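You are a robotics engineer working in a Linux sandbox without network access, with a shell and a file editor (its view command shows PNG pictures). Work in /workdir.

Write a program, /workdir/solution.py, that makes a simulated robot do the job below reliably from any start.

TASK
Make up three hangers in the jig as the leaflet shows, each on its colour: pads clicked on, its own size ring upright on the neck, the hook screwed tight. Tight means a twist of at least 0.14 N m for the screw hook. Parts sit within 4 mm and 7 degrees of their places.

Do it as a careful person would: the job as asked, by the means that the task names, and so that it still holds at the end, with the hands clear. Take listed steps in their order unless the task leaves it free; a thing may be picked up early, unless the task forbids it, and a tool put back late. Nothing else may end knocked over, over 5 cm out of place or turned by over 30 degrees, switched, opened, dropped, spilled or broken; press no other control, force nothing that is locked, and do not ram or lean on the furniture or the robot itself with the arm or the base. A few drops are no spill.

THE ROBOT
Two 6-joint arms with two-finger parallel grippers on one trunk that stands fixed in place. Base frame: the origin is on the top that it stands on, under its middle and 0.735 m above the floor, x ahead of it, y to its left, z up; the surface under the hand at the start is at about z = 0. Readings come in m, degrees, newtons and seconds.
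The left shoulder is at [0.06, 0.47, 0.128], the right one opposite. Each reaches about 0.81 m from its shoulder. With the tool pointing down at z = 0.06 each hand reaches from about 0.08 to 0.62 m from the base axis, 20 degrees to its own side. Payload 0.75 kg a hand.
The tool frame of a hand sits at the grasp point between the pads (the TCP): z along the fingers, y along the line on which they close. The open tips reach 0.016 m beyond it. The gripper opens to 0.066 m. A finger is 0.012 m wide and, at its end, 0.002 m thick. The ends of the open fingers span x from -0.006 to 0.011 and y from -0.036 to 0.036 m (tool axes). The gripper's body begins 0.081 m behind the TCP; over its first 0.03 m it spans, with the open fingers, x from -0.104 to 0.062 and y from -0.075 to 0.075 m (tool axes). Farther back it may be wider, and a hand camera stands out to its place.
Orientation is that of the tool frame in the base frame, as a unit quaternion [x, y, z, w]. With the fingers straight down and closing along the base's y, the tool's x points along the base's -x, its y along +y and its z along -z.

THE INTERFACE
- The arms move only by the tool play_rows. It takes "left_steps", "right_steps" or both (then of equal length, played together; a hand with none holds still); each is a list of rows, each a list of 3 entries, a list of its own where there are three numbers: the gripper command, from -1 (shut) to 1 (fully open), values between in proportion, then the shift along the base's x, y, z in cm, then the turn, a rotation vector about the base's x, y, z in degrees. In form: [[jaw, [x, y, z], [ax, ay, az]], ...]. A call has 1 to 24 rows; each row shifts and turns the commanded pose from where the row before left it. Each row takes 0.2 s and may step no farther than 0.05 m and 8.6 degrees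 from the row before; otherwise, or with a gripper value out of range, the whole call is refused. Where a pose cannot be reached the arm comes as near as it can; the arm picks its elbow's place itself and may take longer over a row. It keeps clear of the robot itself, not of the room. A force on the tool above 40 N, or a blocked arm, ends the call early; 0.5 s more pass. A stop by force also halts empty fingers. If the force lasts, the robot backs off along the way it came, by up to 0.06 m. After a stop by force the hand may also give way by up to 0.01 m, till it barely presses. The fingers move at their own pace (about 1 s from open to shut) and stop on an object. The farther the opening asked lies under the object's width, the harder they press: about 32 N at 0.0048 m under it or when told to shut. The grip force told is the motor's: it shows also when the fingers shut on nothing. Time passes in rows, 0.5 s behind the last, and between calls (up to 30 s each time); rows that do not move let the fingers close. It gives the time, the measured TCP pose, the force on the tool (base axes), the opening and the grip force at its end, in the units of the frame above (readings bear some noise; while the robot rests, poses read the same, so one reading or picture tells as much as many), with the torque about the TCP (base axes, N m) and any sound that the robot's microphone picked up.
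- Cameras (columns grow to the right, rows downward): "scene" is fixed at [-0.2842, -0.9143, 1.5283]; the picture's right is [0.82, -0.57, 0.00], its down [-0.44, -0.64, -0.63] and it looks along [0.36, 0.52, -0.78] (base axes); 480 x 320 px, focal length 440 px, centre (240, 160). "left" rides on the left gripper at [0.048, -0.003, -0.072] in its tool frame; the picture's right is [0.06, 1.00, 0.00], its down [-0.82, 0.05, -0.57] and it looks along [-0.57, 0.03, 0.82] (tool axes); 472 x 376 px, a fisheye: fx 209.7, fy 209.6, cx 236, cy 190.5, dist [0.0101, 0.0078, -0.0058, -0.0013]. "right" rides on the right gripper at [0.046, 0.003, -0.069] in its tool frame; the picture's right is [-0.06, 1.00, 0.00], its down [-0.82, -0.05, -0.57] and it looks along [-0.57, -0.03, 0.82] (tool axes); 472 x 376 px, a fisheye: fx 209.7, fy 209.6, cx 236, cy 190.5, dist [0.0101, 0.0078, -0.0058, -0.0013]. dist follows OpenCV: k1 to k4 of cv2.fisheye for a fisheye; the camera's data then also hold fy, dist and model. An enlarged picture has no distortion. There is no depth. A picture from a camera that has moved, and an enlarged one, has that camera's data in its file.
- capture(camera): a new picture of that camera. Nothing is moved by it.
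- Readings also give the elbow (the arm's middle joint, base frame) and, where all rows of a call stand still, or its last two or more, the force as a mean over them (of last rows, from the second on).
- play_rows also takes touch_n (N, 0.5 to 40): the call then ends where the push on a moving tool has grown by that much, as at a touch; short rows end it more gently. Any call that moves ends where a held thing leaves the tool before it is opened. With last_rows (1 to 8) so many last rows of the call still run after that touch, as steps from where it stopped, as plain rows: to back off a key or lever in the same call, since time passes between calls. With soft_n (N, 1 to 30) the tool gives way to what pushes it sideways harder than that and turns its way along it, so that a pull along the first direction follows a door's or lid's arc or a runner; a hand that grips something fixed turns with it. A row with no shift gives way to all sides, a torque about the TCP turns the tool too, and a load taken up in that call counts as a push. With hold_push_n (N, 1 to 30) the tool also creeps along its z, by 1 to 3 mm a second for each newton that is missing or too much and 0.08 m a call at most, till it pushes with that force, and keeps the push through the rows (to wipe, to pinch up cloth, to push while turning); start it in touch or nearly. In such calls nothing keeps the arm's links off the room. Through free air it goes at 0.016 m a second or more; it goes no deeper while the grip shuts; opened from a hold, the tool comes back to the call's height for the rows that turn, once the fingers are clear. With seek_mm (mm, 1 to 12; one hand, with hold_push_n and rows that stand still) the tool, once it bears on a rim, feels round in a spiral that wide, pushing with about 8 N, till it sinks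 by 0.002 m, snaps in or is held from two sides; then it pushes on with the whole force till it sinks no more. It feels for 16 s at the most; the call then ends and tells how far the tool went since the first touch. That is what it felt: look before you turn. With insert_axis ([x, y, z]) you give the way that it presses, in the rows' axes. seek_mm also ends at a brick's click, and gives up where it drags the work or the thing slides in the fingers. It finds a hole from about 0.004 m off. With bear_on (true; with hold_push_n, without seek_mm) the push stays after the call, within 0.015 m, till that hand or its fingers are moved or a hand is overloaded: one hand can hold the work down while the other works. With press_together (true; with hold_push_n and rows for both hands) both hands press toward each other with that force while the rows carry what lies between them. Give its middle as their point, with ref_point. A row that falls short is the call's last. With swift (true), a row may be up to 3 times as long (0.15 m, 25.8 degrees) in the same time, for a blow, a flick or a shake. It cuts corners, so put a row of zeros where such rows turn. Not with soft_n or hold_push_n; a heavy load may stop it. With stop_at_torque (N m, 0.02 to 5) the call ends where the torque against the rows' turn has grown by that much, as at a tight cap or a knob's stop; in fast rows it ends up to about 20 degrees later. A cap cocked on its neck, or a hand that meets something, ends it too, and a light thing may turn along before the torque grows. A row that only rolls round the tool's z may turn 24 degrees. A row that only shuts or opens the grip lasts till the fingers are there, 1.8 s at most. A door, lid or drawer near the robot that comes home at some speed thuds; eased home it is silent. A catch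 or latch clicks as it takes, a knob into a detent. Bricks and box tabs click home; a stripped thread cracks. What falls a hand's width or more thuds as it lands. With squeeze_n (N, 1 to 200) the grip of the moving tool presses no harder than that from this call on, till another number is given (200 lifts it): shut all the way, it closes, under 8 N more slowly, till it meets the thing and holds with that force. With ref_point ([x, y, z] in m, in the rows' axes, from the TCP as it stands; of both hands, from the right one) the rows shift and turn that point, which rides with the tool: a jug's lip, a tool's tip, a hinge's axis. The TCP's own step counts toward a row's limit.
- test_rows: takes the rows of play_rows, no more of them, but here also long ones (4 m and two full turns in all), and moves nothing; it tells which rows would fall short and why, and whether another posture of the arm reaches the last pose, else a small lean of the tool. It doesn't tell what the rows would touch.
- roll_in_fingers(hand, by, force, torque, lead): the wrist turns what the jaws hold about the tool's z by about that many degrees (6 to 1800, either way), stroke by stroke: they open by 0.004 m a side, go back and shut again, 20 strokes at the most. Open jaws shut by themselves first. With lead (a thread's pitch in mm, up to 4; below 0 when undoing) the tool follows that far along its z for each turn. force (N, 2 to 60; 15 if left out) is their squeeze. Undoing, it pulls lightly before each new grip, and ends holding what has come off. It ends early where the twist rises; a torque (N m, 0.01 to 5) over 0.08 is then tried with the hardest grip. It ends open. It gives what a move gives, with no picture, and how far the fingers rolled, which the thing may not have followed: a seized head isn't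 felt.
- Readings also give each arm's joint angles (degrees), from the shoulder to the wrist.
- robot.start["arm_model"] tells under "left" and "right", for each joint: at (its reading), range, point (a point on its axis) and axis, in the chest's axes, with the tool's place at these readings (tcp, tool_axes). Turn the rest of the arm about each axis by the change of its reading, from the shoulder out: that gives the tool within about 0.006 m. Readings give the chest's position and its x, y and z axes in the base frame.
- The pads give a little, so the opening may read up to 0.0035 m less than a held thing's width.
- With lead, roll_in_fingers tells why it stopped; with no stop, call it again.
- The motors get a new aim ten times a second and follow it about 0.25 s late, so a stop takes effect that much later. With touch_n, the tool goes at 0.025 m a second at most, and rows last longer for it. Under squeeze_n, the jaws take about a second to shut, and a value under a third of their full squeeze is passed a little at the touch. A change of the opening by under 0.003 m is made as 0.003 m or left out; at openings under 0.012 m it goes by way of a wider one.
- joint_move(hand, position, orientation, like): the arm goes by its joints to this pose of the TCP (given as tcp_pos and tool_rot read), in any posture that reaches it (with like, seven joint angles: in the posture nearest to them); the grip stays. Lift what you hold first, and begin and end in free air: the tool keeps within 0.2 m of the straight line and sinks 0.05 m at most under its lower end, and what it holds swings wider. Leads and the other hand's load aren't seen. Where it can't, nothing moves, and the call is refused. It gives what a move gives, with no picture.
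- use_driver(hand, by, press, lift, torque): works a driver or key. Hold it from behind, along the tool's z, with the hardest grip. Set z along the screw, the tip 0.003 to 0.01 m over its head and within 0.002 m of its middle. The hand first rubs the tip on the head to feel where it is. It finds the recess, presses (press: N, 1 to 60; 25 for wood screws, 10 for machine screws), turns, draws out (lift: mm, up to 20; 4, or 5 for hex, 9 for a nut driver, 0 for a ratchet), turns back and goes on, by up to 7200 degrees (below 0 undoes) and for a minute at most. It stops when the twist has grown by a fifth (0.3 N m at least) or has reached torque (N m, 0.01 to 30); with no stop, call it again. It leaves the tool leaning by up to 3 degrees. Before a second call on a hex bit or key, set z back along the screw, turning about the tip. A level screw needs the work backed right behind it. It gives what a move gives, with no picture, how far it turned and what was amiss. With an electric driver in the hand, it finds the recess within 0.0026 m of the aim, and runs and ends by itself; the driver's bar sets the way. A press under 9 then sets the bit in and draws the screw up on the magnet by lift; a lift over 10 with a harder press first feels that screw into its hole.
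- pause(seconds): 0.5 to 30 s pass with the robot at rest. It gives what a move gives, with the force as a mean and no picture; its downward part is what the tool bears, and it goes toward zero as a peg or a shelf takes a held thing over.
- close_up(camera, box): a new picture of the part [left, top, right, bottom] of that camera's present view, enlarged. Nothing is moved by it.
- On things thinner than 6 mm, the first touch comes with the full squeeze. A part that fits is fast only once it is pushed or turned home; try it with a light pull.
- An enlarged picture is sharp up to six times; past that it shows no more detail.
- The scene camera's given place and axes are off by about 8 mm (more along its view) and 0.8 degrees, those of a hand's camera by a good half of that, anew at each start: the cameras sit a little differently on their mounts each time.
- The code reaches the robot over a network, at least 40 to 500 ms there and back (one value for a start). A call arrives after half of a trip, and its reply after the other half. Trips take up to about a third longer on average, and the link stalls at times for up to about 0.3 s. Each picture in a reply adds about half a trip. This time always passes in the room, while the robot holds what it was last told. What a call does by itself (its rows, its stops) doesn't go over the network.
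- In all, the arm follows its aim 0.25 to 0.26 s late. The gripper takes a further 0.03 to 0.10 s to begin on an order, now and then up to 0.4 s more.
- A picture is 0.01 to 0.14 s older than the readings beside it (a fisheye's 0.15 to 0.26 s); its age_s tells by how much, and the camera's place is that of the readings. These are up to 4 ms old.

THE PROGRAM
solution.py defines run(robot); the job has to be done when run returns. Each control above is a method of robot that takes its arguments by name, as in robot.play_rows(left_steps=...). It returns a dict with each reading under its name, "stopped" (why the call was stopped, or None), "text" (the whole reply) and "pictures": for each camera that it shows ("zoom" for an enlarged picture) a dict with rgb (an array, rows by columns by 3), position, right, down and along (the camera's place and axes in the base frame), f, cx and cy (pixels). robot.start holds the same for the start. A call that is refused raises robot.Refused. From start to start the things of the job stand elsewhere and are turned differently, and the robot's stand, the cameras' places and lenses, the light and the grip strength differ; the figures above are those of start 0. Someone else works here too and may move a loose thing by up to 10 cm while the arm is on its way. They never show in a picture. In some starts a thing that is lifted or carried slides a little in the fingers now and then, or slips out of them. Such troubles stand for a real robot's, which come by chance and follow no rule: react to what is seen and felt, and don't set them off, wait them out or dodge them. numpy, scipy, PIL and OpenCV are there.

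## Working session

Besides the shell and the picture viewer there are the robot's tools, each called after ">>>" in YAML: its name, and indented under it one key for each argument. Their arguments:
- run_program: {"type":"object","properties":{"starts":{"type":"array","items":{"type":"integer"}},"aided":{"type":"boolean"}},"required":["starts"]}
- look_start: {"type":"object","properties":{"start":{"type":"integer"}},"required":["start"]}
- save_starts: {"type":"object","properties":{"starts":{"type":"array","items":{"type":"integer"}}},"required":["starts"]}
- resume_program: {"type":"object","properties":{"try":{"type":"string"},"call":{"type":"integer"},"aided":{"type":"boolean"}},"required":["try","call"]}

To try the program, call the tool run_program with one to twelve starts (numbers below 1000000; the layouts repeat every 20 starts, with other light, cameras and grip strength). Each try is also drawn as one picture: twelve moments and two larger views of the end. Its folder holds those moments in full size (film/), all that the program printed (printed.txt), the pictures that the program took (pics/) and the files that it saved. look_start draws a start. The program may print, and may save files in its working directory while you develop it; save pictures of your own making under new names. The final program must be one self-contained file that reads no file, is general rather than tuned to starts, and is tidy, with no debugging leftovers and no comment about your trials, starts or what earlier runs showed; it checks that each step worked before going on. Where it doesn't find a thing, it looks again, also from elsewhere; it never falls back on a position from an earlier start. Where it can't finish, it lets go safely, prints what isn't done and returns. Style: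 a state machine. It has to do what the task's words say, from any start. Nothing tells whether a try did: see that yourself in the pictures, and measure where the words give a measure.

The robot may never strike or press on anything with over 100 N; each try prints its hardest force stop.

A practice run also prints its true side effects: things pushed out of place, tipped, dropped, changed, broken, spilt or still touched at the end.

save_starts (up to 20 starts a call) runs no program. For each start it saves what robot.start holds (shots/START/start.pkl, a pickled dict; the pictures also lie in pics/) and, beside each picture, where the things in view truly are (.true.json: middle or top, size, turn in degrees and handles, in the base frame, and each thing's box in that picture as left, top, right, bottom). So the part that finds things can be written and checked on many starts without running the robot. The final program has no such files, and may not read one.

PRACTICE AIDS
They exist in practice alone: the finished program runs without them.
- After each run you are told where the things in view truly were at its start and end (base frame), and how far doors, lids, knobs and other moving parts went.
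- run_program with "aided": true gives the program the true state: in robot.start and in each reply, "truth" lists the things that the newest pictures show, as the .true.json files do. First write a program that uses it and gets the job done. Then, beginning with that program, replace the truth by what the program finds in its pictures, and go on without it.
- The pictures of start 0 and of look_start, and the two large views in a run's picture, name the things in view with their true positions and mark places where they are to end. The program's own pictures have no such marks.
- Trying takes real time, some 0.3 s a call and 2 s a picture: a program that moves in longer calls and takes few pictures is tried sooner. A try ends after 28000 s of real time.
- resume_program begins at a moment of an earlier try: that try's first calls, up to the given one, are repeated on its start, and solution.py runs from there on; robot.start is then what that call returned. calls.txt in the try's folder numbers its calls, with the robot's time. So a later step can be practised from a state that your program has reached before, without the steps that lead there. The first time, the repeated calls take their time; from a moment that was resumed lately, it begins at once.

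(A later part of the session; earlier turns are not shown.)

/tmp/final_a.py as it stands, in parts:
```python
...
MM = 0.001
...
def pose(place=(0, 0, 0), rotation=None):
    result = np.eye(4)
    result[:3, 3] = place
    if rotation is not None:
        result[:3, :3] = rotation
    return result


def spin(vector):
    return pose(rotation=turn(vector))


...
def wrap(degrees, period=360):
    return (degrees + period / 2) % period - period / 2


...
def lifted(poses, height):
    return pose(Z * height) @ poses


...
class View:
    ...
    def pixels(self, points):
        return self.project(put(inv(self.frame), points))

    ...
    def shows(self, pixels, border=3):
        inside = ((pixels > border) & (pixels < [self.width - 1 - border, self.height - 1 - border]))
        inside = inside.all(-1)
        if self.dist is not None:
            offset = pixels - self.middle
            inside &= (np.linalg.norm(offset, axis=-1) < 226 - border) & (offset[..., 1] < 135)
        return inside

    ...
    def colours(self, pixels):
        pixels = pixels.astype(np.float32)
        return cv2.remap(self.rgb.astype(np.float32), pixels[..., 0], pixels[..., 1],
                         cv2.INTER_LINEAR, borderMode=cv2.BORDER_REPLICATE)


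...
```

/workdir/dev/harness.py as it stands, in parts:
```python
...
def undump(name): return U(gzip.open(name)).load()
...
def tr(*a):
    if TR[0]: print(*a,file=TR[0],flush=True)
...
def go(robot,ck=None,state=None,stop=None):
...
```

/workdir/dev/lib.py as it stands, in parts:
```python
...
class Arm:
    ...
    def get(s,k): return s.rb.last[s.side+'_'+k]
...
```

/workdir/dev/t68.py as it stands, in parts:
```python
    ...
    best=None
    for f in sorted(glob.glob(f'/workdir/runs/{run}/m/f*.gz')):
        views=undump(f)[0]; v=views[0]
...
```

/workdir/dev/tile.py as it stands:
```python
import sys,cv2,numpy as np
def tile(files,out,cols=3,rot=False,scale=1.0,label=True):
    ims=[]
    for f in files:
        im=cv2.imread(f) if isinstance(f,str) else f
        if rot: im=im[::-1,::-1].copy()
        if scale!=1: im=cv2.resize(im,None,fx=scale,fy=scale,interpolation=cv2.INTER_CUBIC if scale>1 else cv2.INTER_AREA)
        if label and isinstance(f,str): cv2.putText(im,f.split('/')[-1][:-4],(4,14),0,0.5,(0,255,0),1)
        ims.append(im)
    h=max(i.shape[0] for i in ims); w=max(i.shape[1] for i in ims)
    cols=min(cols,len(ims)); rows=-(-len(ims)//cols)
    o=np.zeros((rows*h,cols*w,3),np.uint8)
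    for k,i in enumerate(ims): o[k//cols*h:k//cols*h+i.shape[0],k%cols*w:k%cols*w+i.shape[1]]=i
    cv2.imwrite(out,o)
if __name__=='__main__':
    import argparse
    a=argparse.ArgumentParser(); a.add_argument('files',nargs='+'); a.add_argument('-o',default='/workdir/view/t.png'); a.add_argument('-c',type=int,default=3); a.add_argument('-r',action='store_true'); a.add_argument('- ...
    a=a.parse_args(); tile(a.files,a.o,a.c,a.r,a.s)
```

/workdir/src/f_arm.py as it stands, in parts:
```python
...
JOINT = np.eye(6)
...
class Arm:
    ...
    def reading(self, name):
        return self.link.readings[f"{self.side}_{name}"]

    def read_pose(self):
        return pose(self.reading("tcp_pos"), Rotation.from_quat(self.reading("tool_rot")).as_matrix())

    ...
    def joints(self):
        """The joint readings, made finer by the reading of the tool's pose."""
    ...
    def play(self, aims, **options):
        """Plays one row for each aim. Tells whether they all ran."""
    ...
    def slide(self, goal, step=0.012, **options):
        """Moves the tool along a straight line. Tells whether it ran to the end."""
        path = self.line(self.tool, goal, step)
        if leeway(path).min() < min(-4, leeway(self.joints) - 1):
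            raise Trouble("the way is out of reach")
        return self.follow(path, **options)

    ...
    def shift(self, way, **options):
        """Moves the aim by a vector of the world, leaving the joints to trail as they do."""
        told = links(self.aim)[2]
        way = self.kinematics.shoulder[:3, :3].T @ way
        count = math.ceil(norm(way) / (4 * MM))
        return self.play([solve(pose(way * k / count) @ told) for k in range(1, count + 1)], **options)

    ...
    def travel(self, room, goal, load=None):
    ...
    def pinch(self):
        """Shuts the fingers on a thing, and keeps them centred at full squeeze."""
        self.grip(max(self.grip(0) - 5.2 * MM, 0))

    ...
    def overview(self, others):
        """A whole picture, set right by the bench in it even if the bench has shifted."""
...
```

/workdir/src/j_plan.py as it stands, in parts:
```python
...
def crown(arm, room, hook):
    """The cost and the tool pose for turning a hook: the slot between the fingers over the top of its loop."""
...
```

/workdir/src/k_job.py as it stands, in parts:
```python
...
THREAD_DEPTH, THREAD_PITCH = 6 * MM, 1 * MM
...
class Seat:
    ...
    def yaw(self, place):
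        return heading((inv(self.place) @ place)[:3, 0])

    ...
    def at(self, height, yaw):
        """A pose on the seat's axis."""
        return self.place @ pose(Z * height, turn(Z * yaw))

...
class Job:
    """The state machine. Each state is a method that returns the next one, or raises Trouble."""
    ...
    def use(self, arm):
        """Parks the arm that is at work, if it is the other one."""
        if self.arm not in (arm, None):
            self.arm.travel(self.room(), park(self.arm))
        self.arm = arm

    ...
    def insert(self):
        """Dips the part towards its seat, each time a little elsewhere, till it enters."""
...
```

View /workdir/view/t.png

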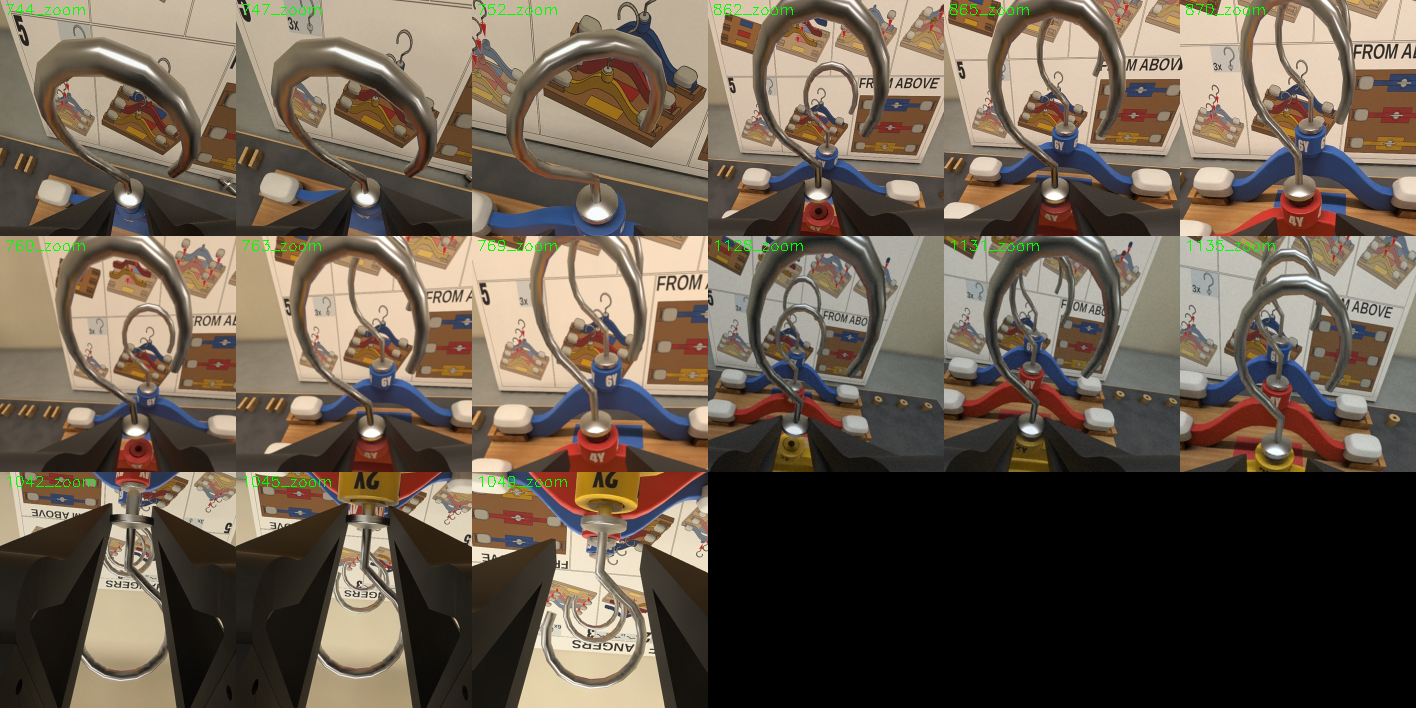

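```bash
cd /workdir; cat > dev/probe5.py <<'E'
from harness import *
import harness
def probe(robot,run,call,x):
    def screw(s):
        seat,hook=s.seat,s.seat.part
        hook.place=seat.at(THREAD_DEPTH,seat.yaw(hook.place))
        room=s.scene.room(hook)
        arm=min(s.arms,key=lambda arm:crown(arm,room,hook)[0]+8*(arm is not s.arm)); s.use(arm); arm.opening=.025
        tool=crown(arm,room,hook)[1]
        if arm.kinematics.joints(tool)[5]<-90: tool=tool@spin(Z*180)
        arm.travel(s.room(),arm.kinematics.joints(lifted(tool,.03))); s.overview()
        arm.slide(tool,.006); arm.pinch()
        base=[arm.tool]
        def show(t):
            th=robot.capture(camera='scene').get('truth',[]); th=th['things'] if isinstance(th,dict) else th
            tr('%-12s slot %5.1f dz %4.1f'%(t,wrap(seat.yaw(arm.tool@spin(Z*90))+90,180),1e3*(arm.tool[2,3]-base[0][2,3])),arm.reading('ft_force'),'T%.2f'%np.dot(arm.reading('wrist_torque'),arm.read_pose()[:3,2]),arm.width,'STOP' if s.link.readings['stopped'] else '',*['%s z%.0f y%.0f t%s'%(q['name'][-6:],q['centre'][2]*1e3,q['yaw'],q['tilt']) for q in th if q['name'].endswith((' hook',' hanger')) and abs(q['centre'][0]-x)<.02 and q['centre'][2]>.06 and abs(q['centre'][1])<.2])
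        def roll(d,stop=None):
            n=max(2,int(abs(d)/2.5)); a=arm.aim
            arm.play([a+JOINT[5]*d*k/n for k in range(1,n+1)]+[a+JOINT[5]*d],**({'stop_at_torque':stop} if stop else {}))
        def height(h):
            t=arm.tool; arm.slide(pose(base[0][:3,3]+Z*h*MM,t[:3,:3]),.002)
        def press(p): height(0); arm.shift(-Z*p*MM); arm.play([arm.aim])
        def free(h=2):
            height(h); roll(-(15-wrap(seat.yaw(arm.tool@spin(Z*90))+90,180)) if wrap(seat.yaw(arm.tool@spin(Z*90))+90,180)<5 else -8,.15); show('free %g'%h)
        def square(to):
            roll(wrap(seat.yaw(arm.tool@spin(Z*90))+90,180)-to)
        show('pinch')
        for L,P,F in ((1,4,0),(1,4,10),(1,4,25),(2,4,0),(2,4,25),(3.5,4,0),(3.5,4,25),(0,4,40),(0,8,40),(0,1,40),(5,4,0)):
            tr('--- lift',L,'press',P,'forward',F)
            height(min(L,2)); roll(-12,.15); height(L); square(5); show('lifted')
            press(P); show('pressed')
            if F: roll(F); show('forward')
            roll(-F-20,.15); show('back')
        return None
    Job.screw=screw
    go(robot,ck=(run,call),state='screw')
E
cat > solution.py <<'E'
import sys; sys.path.insert(0,'/workdir/dev')
from probe5 import *
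def run(robot): probe(robot,'054_start98',622,.45)
E
cd dev; python3 -c "import probe5"
```

```text
(no output)
```

>>> resume_program:
  try: "054_start98"
  call: 622
  aided: true

```text
start 98: the program ran to its end; ended at 941 s after 146 calls; force stops 0; side effects: hanger blue hook is still touched; picture: runs/092_start98/film.png
truly, at the start (base frame, m): yellow hanger middle [0.384, 0.415, 0.051], turned 171.0 degrees; yellow size ring middle [0.377, -0.334, 0.019], turned 104.0 degrees; red hanger middle [0.37, 0.329, 0.055], turned 0.0 degrees; red size ring middle [0.378, -0.236, 0.019], turned -94.0 degrees; blue hanger middle [0.35, 0.206, 0.055], turned 168.0 degrees; blue size ring middle [0.192, -0.226, 0.012], turned -26.0 degrees; screw hook middle [0.545, -0.298, 0.012], turned -45.0 degrees; shoulder pad middle [0.209, -0.013, 0.022], turned 130.0 degrees; shoulder pad middle [0.262, -0.445, 0.017], turned 157.0 degrees; screw hook middle [0.508, -0.438, 0.01], turned 122.0 degrees; shoulder pad middle [0.306, -0.367, 0.022], turned 46.0 degrees; shoulder pad middle [0.211, -0.287, 0.022], turned -16.0 degrees; screw hook middle [0.405, -0.432, 0.013], turned -35.0 degrees; shoulder pad middle [0.263, -0.221, 0.022], turned 111.0 degrees; shoulder pad middle [0.199, -0.375, 0.02], turned 23.0 degrees; hanger jig middle [0.37, -0.01, 0.027], turned -90.0 degrees
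truly, at the end (base frame, m): yellow hanger middle [0.29, -0.01, 0.075], turned 90.0 degrees; yellow size ring middle [0.29, -0.009, 0.111], turned -63.0 degrees; red hanger middle [0.37, -0.011, 0.075], turned 90.0 degrees; red size ring middle [0.37, -0.011, 0.111], turned 34.0 degrees; blue hanger middle [0.448, -0.011, 0.075], turned 90.0 degrees; blue size ring middle [0.444, -0.012, 0.111], turned 177.0 degrees; screw hook middle [0.546, -0.298, 0.012], turned -45.0 degrees; shoulder pad middle [0.449, 0.103, 0.059], turned 90.0 degrees; shoulder pad middle [0.29, -0.124, 0.059], turned -90.0 degrees; screw hook middle [0.508, -0.438, 0.01], turned 122.0 degrees; shoulder pad middle [0.449, -0.125, 0.059], turned -90.0 degrees; shoulder pad middle [0.29, 0.104, 0.059], turned -90.0 degrees; screw hook middle [0.454, -0.007, 0.154], turned 117.0 degrees; shoulder pad middle [0.37, 0.103, 0.059], turned -90.0 degrees; shoulder pad middle [0.37, -0.125, 0.059], turned -90.0 degrees; hanger jig middle [0.371, -0.01, 0.027], turned -90.0 degrees
```

```bash
cd /workdir; T=$(ls -d runs/* | tail -1)/trace.txt; grep -v "shift\|  ! " $T | cut -c1-130
```

```text
pinch        slot   0.2 dz  0.0 [4.8, -7.3, 0.9] T0.03 0.0035  hanger z75 y90 t0 w hook z156 y85 t1
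--- lift 1 press 4 forward 0
lifted       slot   5.9 dz  0.2 [-2.8, 2.2, 1.2] T-0.06 0.0035  hanger z75 y90 t0 w hook z157 y91 t2
pressed      slot   5.8 dz  0.8 [-0.1, 0.5, 2.9] T-0.05 0.0035  hanger z75 y90 t2 w hook z157 y91 t2
back         slot  23.4 dz -0.3 [0.8, -0.4, 3.9] T0.03 0.0033  hanger z75 y90 t0 w hook z156 y110 t1
--- lift 1 press 4 forward 10
lifted       slot   9.3 dz  0.4 [-4.9, 6.6, -1.7] T-0.05 0.0033  hanger z75 y90 t1 w hook z157 y97 t4
pressed      slot   9.5 dz -1.1 [-0.5, 0.0, 4.3] T0.02 0.0033  hanger z75 y90 t0 w hook z156 y95 t0
forward      slot   0.6 dz -1.1 [0.1, 0.3, 4.5] T-0.07 0.0035  hanger z75 y90 t0 w hook z156 y86 t0
back         slot  26.6 dz -2.0 [-0.8, 0.1, 3.6] T0.02 0.0033  hanger z75 y90 t0 w hook z156 y113 t0
--- lift 1 press 4 forward 25
lifted       slot   9.7 dz -0.1 [-1.7, 1.8, -0.5] T-0.06 0.0033  hanger z75 y90 t1 w hook z158 y97 t3
pressed      slot   9.7 dz -2.2 [6.2, -7.8, 2.2] T0.04 0.0033  hanger z75 y90 t1 w hook z156 y96 t1
forward      slot -15.0 dz -2.7 [-0.9, -1.2, -3.0] T-0.06 0.0031  hanger z76 y90 t2 w hook z156 y68 t2
back         slot  26.8 dz -2.9 [1.1, -1.5, -1.1] T-0.02 0.0018  hanger z75 y90 t4 w hook z159 y115 t6
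--- lift 2 press 4 forward 0
lifted       slot  10.1 dz  2.3 [-2.6, 3.1, -2.8] T0.05 0.0015  hanger z75 y90 t0 w hook z165 y99 t15
pressed      slot   9.9 dz -8.7 [-1.9, 2.3, -0.7] T0.05 0.0015  hanger z75 y90 t0 w hook z154 y99 t15
back         slot  27.3 dz -9.2 [1.1, -1.1, 1.3] T-0.00 0.0015  hanger z75 y90 t7 w hook z152 y116 t5
--- lift 2 press 4 forward 25
lifted       slot   9.4 dz -1.9 [-2.9, 3.1, -1.3] T0.00 0.0013  hanger z75 y90 t0 w hook z162 y99 t17
pressed      slot   9.2 dz -0.5 [0.4, -0.8, 2.6] T0.03 0.0013  hanger z75 y90 t0 w hook z163 y99 t17
forward      slot -15.8 dz -1.9 [-0.2, 0.5, 0.9] T0.03 0.0013  hanger z75 y90 t0 w hook z164 y79 t29
back         slot  26.6 dz -5.2 [-1.9, 2.5, -0.9] T-0.03 0.0013  hanger z75 y90 t4 w hook z157 y116 t7
--- lift 3.5 press 4 forward 0
lifted       slot   9.4 dz -0.8 [-1.1, 2.6, -0.4] T0.03 0.0013  hanger z75 y90 t0 w hook z163 y99 t17
pressed      slot   9.4 dz -1.8 [0.8, -0.6, 1.9] T0.05 0.0013  hanger z75 y90 t0 w hook z162 y99 t17
back         slot  26.9 dz -5.6 [-4.8, 6.1, -2.3] T0.05 0.0013  hanger z75 y90 t4 w hook z157 y116 t7
--- lift 3.5 press 4 forward 25
lifted       slot   9.8 dz  1.6 [6.3, -7.2, 1.1] T-0.04 0.0013  hanger z75 y90 t4 w hook z165 y100 t16
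pressed      slot   9.4 dz -7.0 [1.4, -1.9, 2.0] T-0.05 0.0013  hanger z75 y90 t4 w hook z157 y100 t16
forward      slot -15.4 dz -9.5 [-4.9, 5.3, -2.5] T-0.04 0.0013  hanger z75 y90 t4 w hook z156 y80 t28
back         slot  26.9 dz -11.0 [2.9, -2.9, 2.5] T0.03 0.0013  hanger z75 y90 t5 w hook z152 y116 t7
--- lift 0 press 4 forward 40
lifted       slot   9.0 dz -2.3 [-0.5, 0.2, 1.0] T-0.01 0.0013  hanger z75 y90 t0 w hook z161 y100 t18
pressed      slot   8.9 dz -2.0 [1.7, -2.3, 2.3] T0.04 0.0013  hanger z75 y90 t0 w hook z162 y100 t18
forward      slot -32.5 dz -4.5 [-1.4, 2.1, -0.4] T-0.02 0.0013  hanger z75 y90 t0 w hook z164 y68 t36
back         slot  26.6 dz -4.4 [1.4, -1.2, 0.3] T0.03 0.0013  hanger z75 y90 t3 w hook z158 y117 t8
--- lift 0 press 8 forward 40
lifted       slot   9.1 dz -0.4 [2.3, -1.9, 2.2] T-0.01 0.0013  hanger z75 y90 t0 w hook z163 y100 t18
pressed      slot   9.1 dz -8.6 [6.5, -8.5, 1.7] T0.01 0.0013  hanger z75 y90 t0 w hook z155 y100 t18
forward      slot -32.2 dz -10.3 [4.9, -6.7, 1.2] T0.02 0.0013  hanger z75 y90 t0 w hook z158 y69 t37
back         slot  26.4 dz -8.3 [2.0, -2.2, -1.4] T0.04 0.0013  hanger z75 y90 t5 w hook z154 y116 t8
--- lift 0 press 1 forward 40
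lifted       slot   9.0 dz -1.1 [-1.6, 2.5, -1.9] T0.02 0.0013  hanger z75 y90 t0 w hook z163 y100 t18
pressed      slot   8.8 dz -2.3 [6.2, -9.4, 2.2] T-0.03 0.0013  hanger z75 y90 t0 w hook z161 y100 t18
forward      slot -32.4 dz -1.7 [1.9, -1.6, -0.8] T0.05 0.0013  hanger z75 y90 t0 w hook z167 y68 t36
back         slot  26.8 dz  1.8 [6.0, -6.2, 2.1] T0.01 0.0013  hanger z75 y90 t0 w hook z164 y117 t8
--- lift 5 press 4 forward 0
lifted       slot   8.9 dz  6.2 [-1.9, 3.6, -1.9] T-0.02 0.0013  hanger z75 y90 t0 w hook z170 y100 t17
pressed      slot   8.9 dz -5.9 [4.1, -5.2, 2.4] T-0.00 0.0013  hanger z75 y90 t0 w hook z158 y100 t17
back         slot  26.8 dz -8.6 [-2.6, 3.6, -3.4] T-0.03 0.0013  hanger z75 y90 t4 w hook z154 y117 t7
Not done: hook of the yellow hanger, hook of the red hanger, hook of the blue hanger
END t940 calls 727 cpu 2 troubles 0
```

```bash
cd /workdir; cp old/final_c.py solution.py; cat runs/091_start129/printed.txt; python3 - <<'E'
L=[l.split() for l in open('/workdir/runs/091_start129/calls.txt') if l[0].isdigit()]
code={'play_rows':'p','joint_move':'j','capture':'c','close_up':'z'}
s=''.join(code.get(l[3],'?') for l in L)
for a in range(400,len(s),290): print(a,s[a:a+130])
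E
```

```text
check: the hook of the red hanger is not where it was put
carry: the grip does not suit the goal
choose: there is no way to fetch the hook of the yellow hanger
insert: the hook does not enter
Not done: ring of the yellow hanger
400 pppjpjczpppppzjpjczppzppppczjpjpppppppppczjpjczpppppzjpjzppppjpjczjpjczpppppzjpjczppzppppczjpjppppppppczjpjpczjpjczpppppzjpjczppzp
690 cjpjpcjpjpcjpjpcjpjpcjpjpcjppjjpjpcjpjpcjpjpcjpjpcjpjpcjpjpcjpjpcjpjpcjpjjpjpcjpjpcjpjpcjpjpcjpjpcjpjpcjpjpcjpjpcjpjpcjpjpcjpjpcjp
980 pcjpjpcjpjpcjpjpcjpjpcjpjpcjpjpcjpjjpjpcjpjpcjpjpcjpjpcjpjpcjpjpcjpjpcjpjpcjpjpcjpjpcjpjjpjpcjpjpcjpjpcjpjpcjpjpcjpjjpjpcjpjpcjpjp
1270 cjpjpcjpjpcjpjpcjpjpcjpjpcjpjpcjpjjpjpcjpjpcjpjpcjpjpcjpjpcjpjpcjpjpcjpjpcjpjjpjpcjpjpcjpjpcjpjpcjpjpcjpjpcjpjpcjppjjpjpcjpjjpjpcj
1560 jpcjpjpcjpjpcjpjpcjpjpcjpjpcjpjjpjpcjpjpcjpjpcjpjpcjpjpcjpjpcjpjpcjppjjpjpcjpjjpjpcjpjjpjpcjpjpcjpjpcjpjpcjpjpcjpjpcjpjjpjpcjpjpcj
1850 jzppppjpjjppjczjppjczpppppzjppjczpppjczpppjczppzpppczjpjcpppppppjppppppjppppppjppppppjppppppjppppppjppppppjppppppjppppppjppppppjpp
2140 jpjpcjpjjpjpcjpjpcjpjpcjpjjpjpcjpjpcjpjjpjpcjpjpcjpjjpjpcjpjpcjpjpcjpjpcjppjpcjpjpcjpjpcjpjpcjpjpcjpjjpjpcjpjpcjpjjpjpcjpjpcjpjjpj
2430 ppjppppppjppppppjppppppjppppppjppppppjppppppjppppppjppppppjppppppjppppppjpppppppppppjjpjpcczjpjjppjczpppppzppppjpjpczzjpjpcjpjpcjp
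2720 pjpcjpjpcjpjpcjpjjpjpcjpjpcjpjpcjpjpcjppjpcjpjpcjpjpcjpjjpjpcjpjpcjpjpcjpjpcjppjpcjppjcpppppcjpjjpjczjpjpczzjpjpcjpjpcjpjpcjpjpcjp
3010 czczpjpjpczzjpjpcjppjjpjpcjpjjpjpcjpjjpjpcjpjpcjpjpcjpjpcjpjjpjpcjpjpcjpjpcjpjpcjpjpcjpjpcjpjpcjppjpcjpjpcjpjpcjpjpcjpjjpjpcjpjpcj
3300 pjpcjpjpcjpjpcjpjpcjpjpcjpjpcjpjpcjpjpcjpjpcjpjpcjpjpcjpjpcjpjpcjpjpcjpjpcjpjpcjpjpcjpjpcjpjpcjpjpcjpjpcjpjpcjpjpcjpjpcjpjpcjpjpcj
3590 pppjczpppjczpppjczpppjczpppjczpppjczpppjczpppjczpppjczpppjczpppjczpppjczpppjczpppjczpppjczpppjczpppjczpppjczpppjczpppjpjpjzppppjpj
3880 ppj
```

View /workdir/runs/091_start129/film.png

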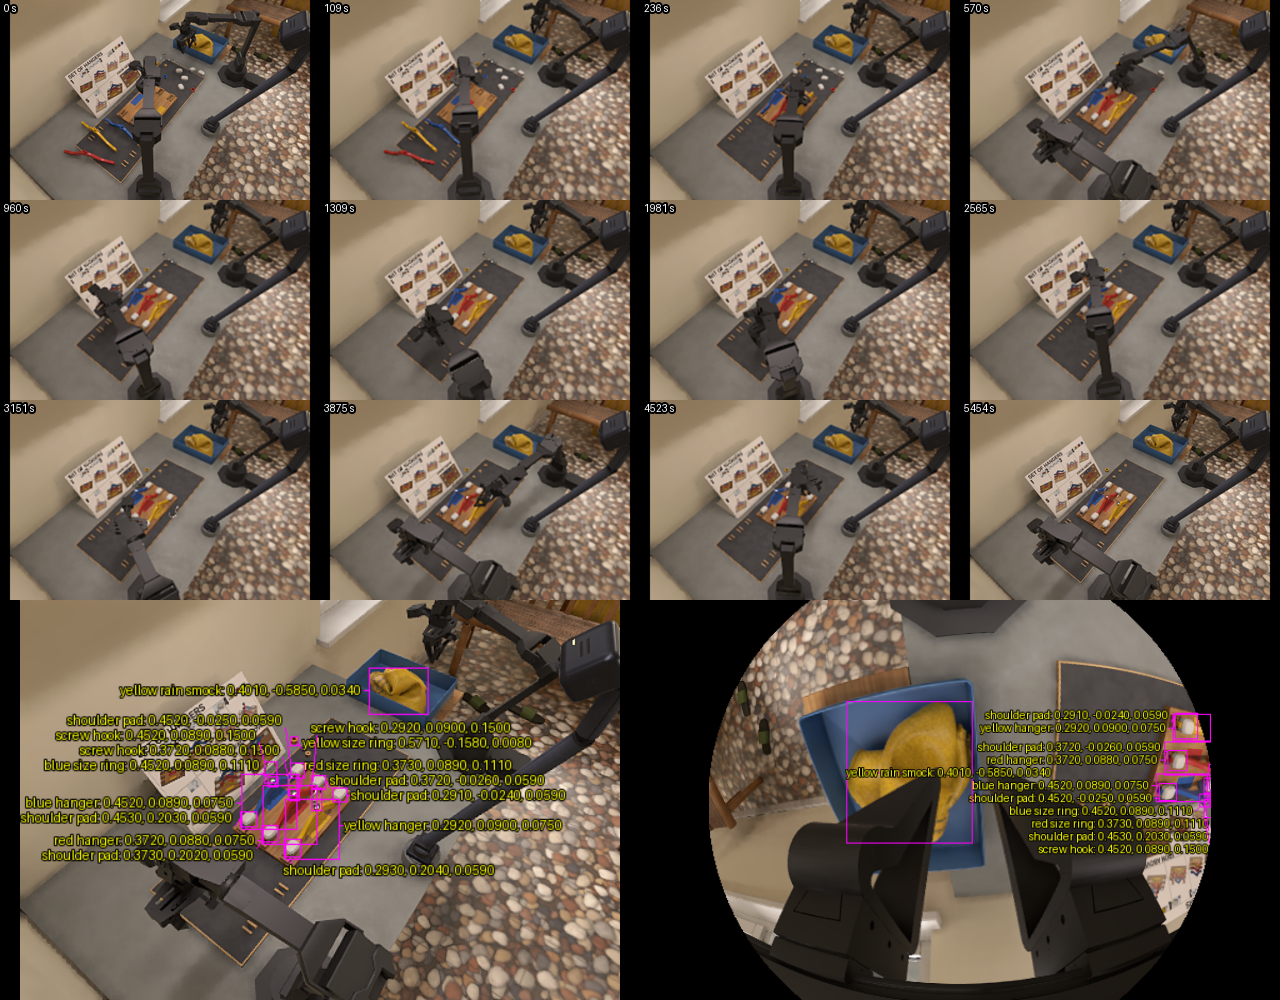

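```bash
cd /workdir; sed -n 8,34p src/i_find.py; sed -n 81,187p src/i_find.py; sed -n 228,330p src/i_find.py
```

```text
CELL = 1.25 * MM
WHY = [[(6, 9), (7.6, 4.2), (9.3, 9)], [(7.6, 4.2), (7.6, 0.4)]]
LETTERING = {
    YELLOW: [[(0.9, 6.5), (0.9, 7.8), (2.4, 8.7), (4, 7.8), (4, 6), (1, 2.5), (0.9, 0.8), (4.3, 0.8)], *WHY],
    RED: [[(3.5, 0.4), (3.5, 9), (2.9, 9), (0.6, 2.5), (4.5, 2.5)], *WHY],
    BLUE: [[(4, 7.2), (4, 8), (2.5, 8.7), (0.9, 7.8), (0.9, 1.6), (2.5, 0.7), (4.1, 1.6), (4.1, 4.3), (2.8, 5),
            (0.9, 4.3)], *WHY]}


class Overhead:
    """What a view shows of the table round a spot, redrawn as seen from straight above."""

    SIZE = 360

    def __init__(self, view, spot, height):
        steps = (np.arange(self.SIZE) - self.SIZE / 2) * CELL
        self.points = np.stack(np.broadcast_arrays(spot[0] + steps, spot[1] + steps[:, None], height), -1)
        pixels = view.pixels(self.points)
        self.rgb = view.colours(pixels)
        self.clear = view.shows(pixels) & (np.linalg.norm((self.points - spot)[..., :2], axis=-1) < 0.2)

    def leave_out(self, hidden):
        """Blanks what a test of points finds hidden."""
        coarse = self.points[1::3, 1::3]
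        blank = hidden(coarse.reshape(-1, 3)).reshape(coarse.shape[:2])
        self.clear &= ~blank.repeat(3, 0).repeat(3, 1)



def trace(corners, place):
    """Points along a line on a shape as seen from above, and the direction to the right of each."""
    flat = put(place, np.asarray(corners) * MM)[:, :2]
    points, rights = [], []
    for a, b in zip(flat, flat[1:]):
        count = math.ceil(norm(b - a) / CELL)
        points += list(np.linspace(a, b, count, endpoint=False))
        rights += [-1j * complex(*unit(b - a))] * count
    return np.array(points), np.array(rights)


def hanger_places(view, blob, ground):
    """The poses of a hanger whose ends are those of a patch of its colour."""
    flat = view.on_level(blob, np.median(ground.level(view.on_level(blob, 0.04))) + 14 * MM)
    along = flat @ np.linalg.svd(flat - flat.mean(0), full_matrices=False)[2][0]
    if not 0.2 < np.ptp(along) < 0.33:
        return []
    first, last = flat[along < along.min() + 8 * MM].mean(0), flat[along > along.max() - 8 * MM].mean(0)
    way = unit(last - first)
    middles = [(first + last) / 2] + [first + 0.136 * way, last - 0.136 * way] * int(np.ptp(along) < 0.265)
    upright, flat = (rest[:3, :3] for rest in HANGER_KIND.rests)
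    return [pose(middle, turn(Z * heading(way)) @ rotation) @ pose(-Z * 14 * MM)
            for middle in middles for rotation in (upright, flat, turn(Z * 180) @ flat)]


def hook_score(fit, scale):
    """How well the worst stretches of a hook show: by their rims, and as grey bands that stand out.

    The rim of polished wire mirrors what lies behind it, so that its edges alone tell too little.
    """
    outline = fit.outlines[0]
    height = outline.local[:, 2] / MM
    radius = np.where(height < 0, 3, WIRE)[:, None]
    steps = (np.linspace(-1, 1, 23) * (radius + 2.3) - radius) * MM * scale
    line = outline.pixels[:, None] + steps[..., None] * outline.across[:, None]
    rgb = np.mean([outline.view.colours(line + t * MM * scale * outline.along[:, None]) for t in (-0.3, 0, 0.3)], 0)
    shade = np.log(rgb.sum(2) + 30)
    sides, inner = np.stack([shade[:, :4], shade[:, -4:]], 1), shade[:, 7:-7]
    contrast = np.maximum(inner.max(1) - sides.mean(2).max(1), sides.mean(2).min(1) - inner.min(1))
    gleam = rgb[np.arange(len(rgb)), 7 + inner.argmax(1)]
    band = (contrast > 0.06 + np.ptp(sides, axis=2).min(1)) & (np.ptp(gleam, axis=1) < 0.15 * (gleam.sum(1) + 30))

    def shares(found, stretches):
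        chosen = [(height > low) & (height < high) for low, high in stretches]
        return sorted(found[rows].mean() for rows in chosen if rows.sum() > 6) or [0.0]

    return (0.65 * shares(fit.misses < max(0.9 * MM * scale, 1.5), ((-13, 32), (32, 80)))[0]
            + 0.35 * np.mean(shares(band, ((-11, -1), (6, 21), (23, 35), (35, 80)))[:2]))


def lettering_sense(view, ring):
    """1 where a view shows the ring's lettering upright, -1 where upside down, 0 where it cannot tell."""
    step = 0.25
    label = np.zeros((44, 48), np.float32)
    for stroke in LETTERING[ring.colour]:
        cv2.polylines(label, [np.int32((np.multiply(stroke, (1, -1)) + (0.9, 10.1)) / step)], False, 1, 6)
    label = cv2.GaussianBlur(label, (0, 0), 1.2)
    around = np.arange(0, 7.5, step / RING_RADIUS)
    outward = np.column_stack([np.cos(around), np.sin(around), 0 * around])
    heights = np.arange(RING_TOP - 0.8, 0.7, -step)
    wall = put(ring.place, (outward * RING_RADIUS + heights[:, None, None] * Z) * MM)
    pixels = view.pixels(wall)
    seen = (unit(view.frame[:3, 3] - wall) * (outward @ ring.place[:3, :3].T)).sum(-1) > 0.2
    seen &= view.shows(pixels) & ~view.screened(wall.reshape(-1, 3)).reshape(seen.shape)
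    whole = cv2.matchTemplate(np.float32(seen), np.ones_like(label), cv2.TM_CCORR) > 0.92 * label.size
    ink = np.float32(-tint(view.colours(pixels), ring.colour))
    up, down = ((cv2.matchTemplate(ink, np.ascontiguousarray(form), cv2.TM_CCOEFF_NORMED) * whole).max()
                for form in (label, label[::-1, ::-1]))
    return int(np.sign(up - down)) if max(up, down) > 0.6 and abs(up - down) > 0.12 else 0


# ---------------------------------------------------------------------------------------------
# What stands where
# ---------------------------------------------------------------------------------------------

class Scene:
    def __init__(self, arms):
        left, right = (arm.kinematics.shoulder[:3, 3] for arm in arms)
        base = pose((left + right) / 2 * (X + Y), turn(Z * (heading(left - right) - 90)))
        bench = Room([(BENCH, np.eye(4))])
        self.supports = bench, bench.trimmed()
        self.ground = Room([(SURROUNDINGS, np.eye(4)), (STAND, base @ pose(-X * SHOULDERS["left"]))], bench)
        self.parts = []

    def items(self, *without):
        return [(part.shape, part.place) for part in self.parts if part not in without]

    def room(self, *without):
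        return Room(self.items(*without), self.ground)

    def lacks(self, kind, colour):
        known = sum(part.kind is kind and part.colour == colour for part in self.parts)
        return known < kind.count / len(kind.shapes)

    def missing(self):
        return [(kind, colour) for kind in KINDS for colour in kind.shapes if self.lacks(kind, colour)]

    def hidden(self, view, points):
        """Which points lie behind or within things that are known."""
        hidden = view.screened(points)
        for shape, place in [(SURROUNDINGS, np.eye(4)), *self.items()]:
            back = inv(place)
            hidden |= shape.blocks(put(back, points), put(back, view.frame[:3, 3]), 2 * MM)
        return hidden

    def confirm(self, view, part):
        """Finds a loose part again, whose distance the last view may have misjudged. Tells whether it is there."""
        kind, places, sight = part.kind, [part.place], unit(part.centre - part.seen_from)
        if kind is PAD_KIND and abs(part.place[2, 2]) > 0.8:
            places.append(part.place @ about(kind.middle, turn(X * 180)))
        fit = self.match(view, part, places, 3 * MM, 6, 5 * MM, True)
        if fit.score < kind.least_share + 0.15:
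            places = [pose(sight * depth * MM) @ places[0] for depth in (-15, -10, -5, 5, 10, 15)]
            deeper = self.match(view, part, places, 3 * MM, 6, 5 * MM, True)
            fit = deeper if deeper.score > max(fit.score + 0.08, kind.least_share + 0.08) else fit
        part.place = fit.place if fit.good else part.place
        return fit.good

    def resting(self, view, kind, rotation, spot, room):
        """The pose at rest of a part whose middle a view shows in line with a spot."""
        pixel = view.pixels(spot)
        place = kind.laid(rotation, spot * (X + Y) + Z * room.level(spot))
        for _ in range(2):
            centre = view.on_level(pixel, put(place, kind.middle)[2])
            place = kind.settled(pose(centre, rotation) @ pose(-kind.middle), room)
        return place

    def stands_out(self, fit):
        """Whether a fit holds on the edges that no known thing accounts for."""
        known = [Outline(fit.view, *item, pitch=2).pixels for item in [(BENCH, np.eye(4)), *self.items()]]
        new = cKDTree(np.vstack(known)).query(fit.outlines[0].pixels)[0] > 2.5 * MM * fit.scale
        return (fit.misses[new] < 1.5).sum() > 0.4 * (new.sum() + 1)

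    def examine(self, arm, kind, colour, places, view=None):
        """Looks closely at what may be a part. If it is one, and a new one, takes it in and returns it."""
        part = Part(kind, colour, places[0])
        if not self.lacks(kind, colour) or self.hidden(view or arm.view, put(places[0], kind.points)).mean() > 0.35:
            return None
        view = view or arm.look(np.vstack([put(place, kind.hull) for place in places]))
        fit = self.match(view, part, places, 5 * MM, 8, 14 * MM if kind is HANGER_KIND else 6 * MM, True)
        if (not fit.good or self.hidden(view, put(part.place, kind.points)).mean() > 0.5
                or kind is PAD_KIND and not self.stands_out(fit)):
            return None
        self.parts.append(part)
        self.read_top(view, part)
        return part

    def read_top(self, view, part):
        if not part.top_known:
            sense = lettering_sense(view, part)
            part.top_known = sense != 0
            if sense < 0:
                part.place = part.place @ about(part.kind.middle, turn(X * 180))

    def paint_of(self, view, colour, bridge):
        """The patches of a colour that nothing known accounts for, joined over gaps of so many pixels."""
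        mask = painted(cv2.GaussianBlur(view.rgb.astype(np.float32), (0, 0), 0.8), colour)
        pixels = np.argwhere(mask)[:, ::-1]
        on_plate = np.abs(view.on_level(pixels, PLATE_TOP * MM) / MM - X * PATCHES[colour] * PITCH)
        known = self.hidden(view, view.on_level(pixels, 0)) | (on_plate[:, :2] < (23, 48)).all(1)
        mask[tuple(pixels[known | ~view.shows(pixels)].T[::-1])] = False
        joined = blobs(cv2.dilate(np.uint8(mask), np.ones((bridge, bridge))), 1)
        patches = [blob[mask[blob[:, 1], blob[:, 0]]] for blob in joined]
        return sorted((patch for patch in patches if len(patch) > 40), key=len, reverse=True)

    def search(self, arm, spot, heights):
        """Looks, from where the arm is, for the missing parts round a spot, at about these heights."""
        whole = arm.overview(self.items())
        for colour in PATCHES:
            for bridge in (5, 31):
                for blob in self.paint_of(whole, colour, bridge)[:2] * self.lacks(HANGER_KIND, colour):
                    places = hanger_places(whole, blob, self.supports[0])
                    if places:
                        self.examine(arm, HANGER_KIND, colour, places, whole)
        room = Room(self.items(), self.supports[0])
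        turns = [np.eye(3)] + [turn(Z * yaw) @ turn(X * 90) for yaw in range(0, 180, 30)]
        for colour in PATCHES:
            for blob in self.paint_of(whole, colour, 3) * self.lacks(RING_KIND, colour):
                flat = whole.on_level(blob, 15 * MM)
                middle = (flat.min(0) + flat.max(0)) / 2
                if 18 * MM < np.ptp(flat, axis=0).max() < 45 * MM and norm(middle - spot) < 0.24:
                    places = [self.resting(whole, RING_KIND, rotation, middle, room) for rotation in turns]
                    tilted = [about(put(places[0], RING_KIND.middle), turn(turn(Z * yaw) @ X * 33)) @ places[0]
                              for yaw in range(0, 360, 60)]
                    self.examine(arm, RING_KIND, colour, places + tilted)
        if self.lacks(PAD_KIND, ANY) or self.lacks(HOOK_KIND, ANY):
            for view, height in itertools.product((arm.look(spot[None], 260), whole), heights):
                overhead = Overhead(view, spot, height)
                for kind, hints in ((PAD_KIND, overhead.pads), (HOOK_KIND, overhead.hooks)):
                    if self.lacks(kind, ANY):
                        overhead.leave_out(lambda points: self.hidden(view, points))
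                        for middle, turns in hints():
                            self.examine(arm, kind, ANY, [self.resting(view, kind, r, middle, room) for r in turns])
            self.search_sockets(arm, whole, spot)

    def search_sockets(self, arm, view, spot):
        """A hook that stands in a socket hides the socket's wooden top."""
        for x, y in SOCKETS:
            top = np.array([x, y, SOCKET_TOP]) * MM
            rim = top + circle(6.5, 0, 12) * MM
            pixels = view.pixels(rim)
            if norm(top - spot) < 0.2 and view.shows(pixels).all() and not self.hidden(view, rim).any():
                red, _, blue = view.colours(pixels[None])[0].T
                if np.median(red / (blue + 1)) < 1.7:
                    self.examine(arm, HOOK_KIND, ANY, [pose(top, turn(Z * yaw)) for yaw in range(0, 360, 20)])
```

```bash
cd /workdir; sed -n 1,58p src/c_models.py
```

```text
from b_vision import *  # DEV


# ---------------------------------------------------------------------------------------------
# The bench, what stands round it, and the robot's fingers (sizes in mm)
# ---------------------------------------------------------------------------------------------

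BOARD = np.array([165.1, 420.5])
BOARD_TOP = 11.0
SOCKETS = [(115.4, -351.3), (115.4, -283.3), (115.4, -215.2)]
SOCKET_TOP = 24.7
RACK = [215.3, 277.6, 339.9]
PLATE_TOP = 31.0
PITCH = 80.0
PATCHES = {YELLOW: -1, RED: 0, BLUE: 1}


def make_bench():
    """The jig on its board, with the hook sockets and the hanger rack; the jig's middle is the origin."""
    bench = Shape(4)
    bench.box((-109.5, -154.5, BOARD_TOP), (109.5, 154.5, PLATE_TOP), WOOD)
    rail = [(0, PLATE_TOP), (8.4, PLATE_TOP), (8.4, 43), (2.5, 43), (0, 39.1)]
    stop = [(0, PLATE_TOP), (11, PLATE_TOP), (11, 43), (2.5, 43), (0, 39.1)]
    for colour, k in PATCHES.items():
        x = k * PITCH
        bench.mark([(x + dx, y, PLATE_TOP) for dx, y in ((-20, -45), (20, -45), (20, 45), (-20, 45))], colour, 2)
        bench.lathe([(9.3, BOARD_TOP), (9.3, SOCKET_TOP)], WOOD, (*SOCKETS[k + 1], 0), 24)
        for end in (-1, 1):
            bench.loft([[(x + dx, end * (140.9 + dy), z) for dy, z in stop] for dx in (-14.85, 14.85)],
                       ANY, 30, spacing=2)
            for side in (-1, 1):
                bench.loft([[(x + side * (6.45 + dx), end * y, z) for dx, z in rail] for y in (105, 140.9)],
                           ANY, 30, spacing=2)
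                y = RACK[k + 1]
                bench.box((end * 105.5, y + side * 6.6, BOARD_TOP), (end * 135, y + side * 12.5, 22), WOOD)
    a, b = BOARD - 5
    bench.mark([(-a, -b, BOARD_TOP), (-a, b, BOARD_TOP), (a, b, BOARD_TOP), (a, -b, BOARD_TOP)], WOOD)
    bench.lump([(x * BOARD[0], y * BOARD[1], z) for x in (-1, 1) for y in (-1, 1) for z in (0, BOARD_TOP - 0.3)])
    return bench


def make_surroundings():
    """The leaflet on its stand, the tub and the two walls, all a little larger than they are."""
    things = Shape(9)
    things.lump([(x, y, z) for y in (-290, 270) for x, z in ((188, 0), (335, 290), (420, 290), (420, 0))])
    for low, high in (((-170, -760, 0), (240, -545, 85)), ((-500, 640, 0), (500, 760, 900)),
                      ((400, -760, 0), (500, 760, 900))):
        things.lump(list(itertools.product(*zip(low, high))))
    return things


def make_stand():
    """The robot's own fixed parts, in its base frame."""
    stand = Shape(9)
    for x, y, radius, top in ((0, 0, 62, 900), (60, 470, 115, 50), (60, -470, 115, 50), (60, 470, 85, 200),
                              (60, -470, 85, 200)):
        stand.lump([circle(radius, z, 12) + (x, y, 0) for z in (0, top)])
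    return stand
```

```bash
cd /workdir; cat > /tmp/leaf.py <<'E'
import sys; sys.path.insert(0,'/workdir/dev')
from harness import *
from tile import tile
ims=[]
for run in ('054_start81','054_start83','054_start88','054_start90','054_start92','048_start79'):
    best=None
    for f in sorted(glob.glob(f'/workdir/runs/{run}/m/f*.gz')):
        v=undump(f)[0][0]
        d=v.frame[:3,2]; p=v.frame[:3,3]
        s=d[0]+3*p[0]-2*abs(p[1]+.05)
        if v.rgb.shape[1]==472 and (best is None or s>best[0]): best=s,v
    v=best[1]
    xs=np.arange(.14,.29,.0005); ys=np.arange(-.34,.32,.001)
    P=np.stack(np.broadcast_arrays(xs[::-1,None],ys[None,::-1],0.),-1)
    px=v.pixels(P); im=v.colours(px)*v.shows(px)[...,None]
    im=np.clip(im*220/np.percentile(im,98),0,255).astype(np.uint8)[...,::-1].copy()
    for x in (.165,.188,.2,.22,.24): r=int((.29-x)/.0005); im[r,::6]=(0,255,0); cv2.putText(im,'%d'%(x*1e3),(2,r),0,.4,(0,255,255))
    cv2.putText(im,run+str(np.round(v.frame[:3,3],2)),(60,12),0,.45,(0,255,0)); ims.append(im)
tile(ims,'/workdir/view/t.png',2)
E
python3 /tmp/leaf.py
```

```text
(no output)
```

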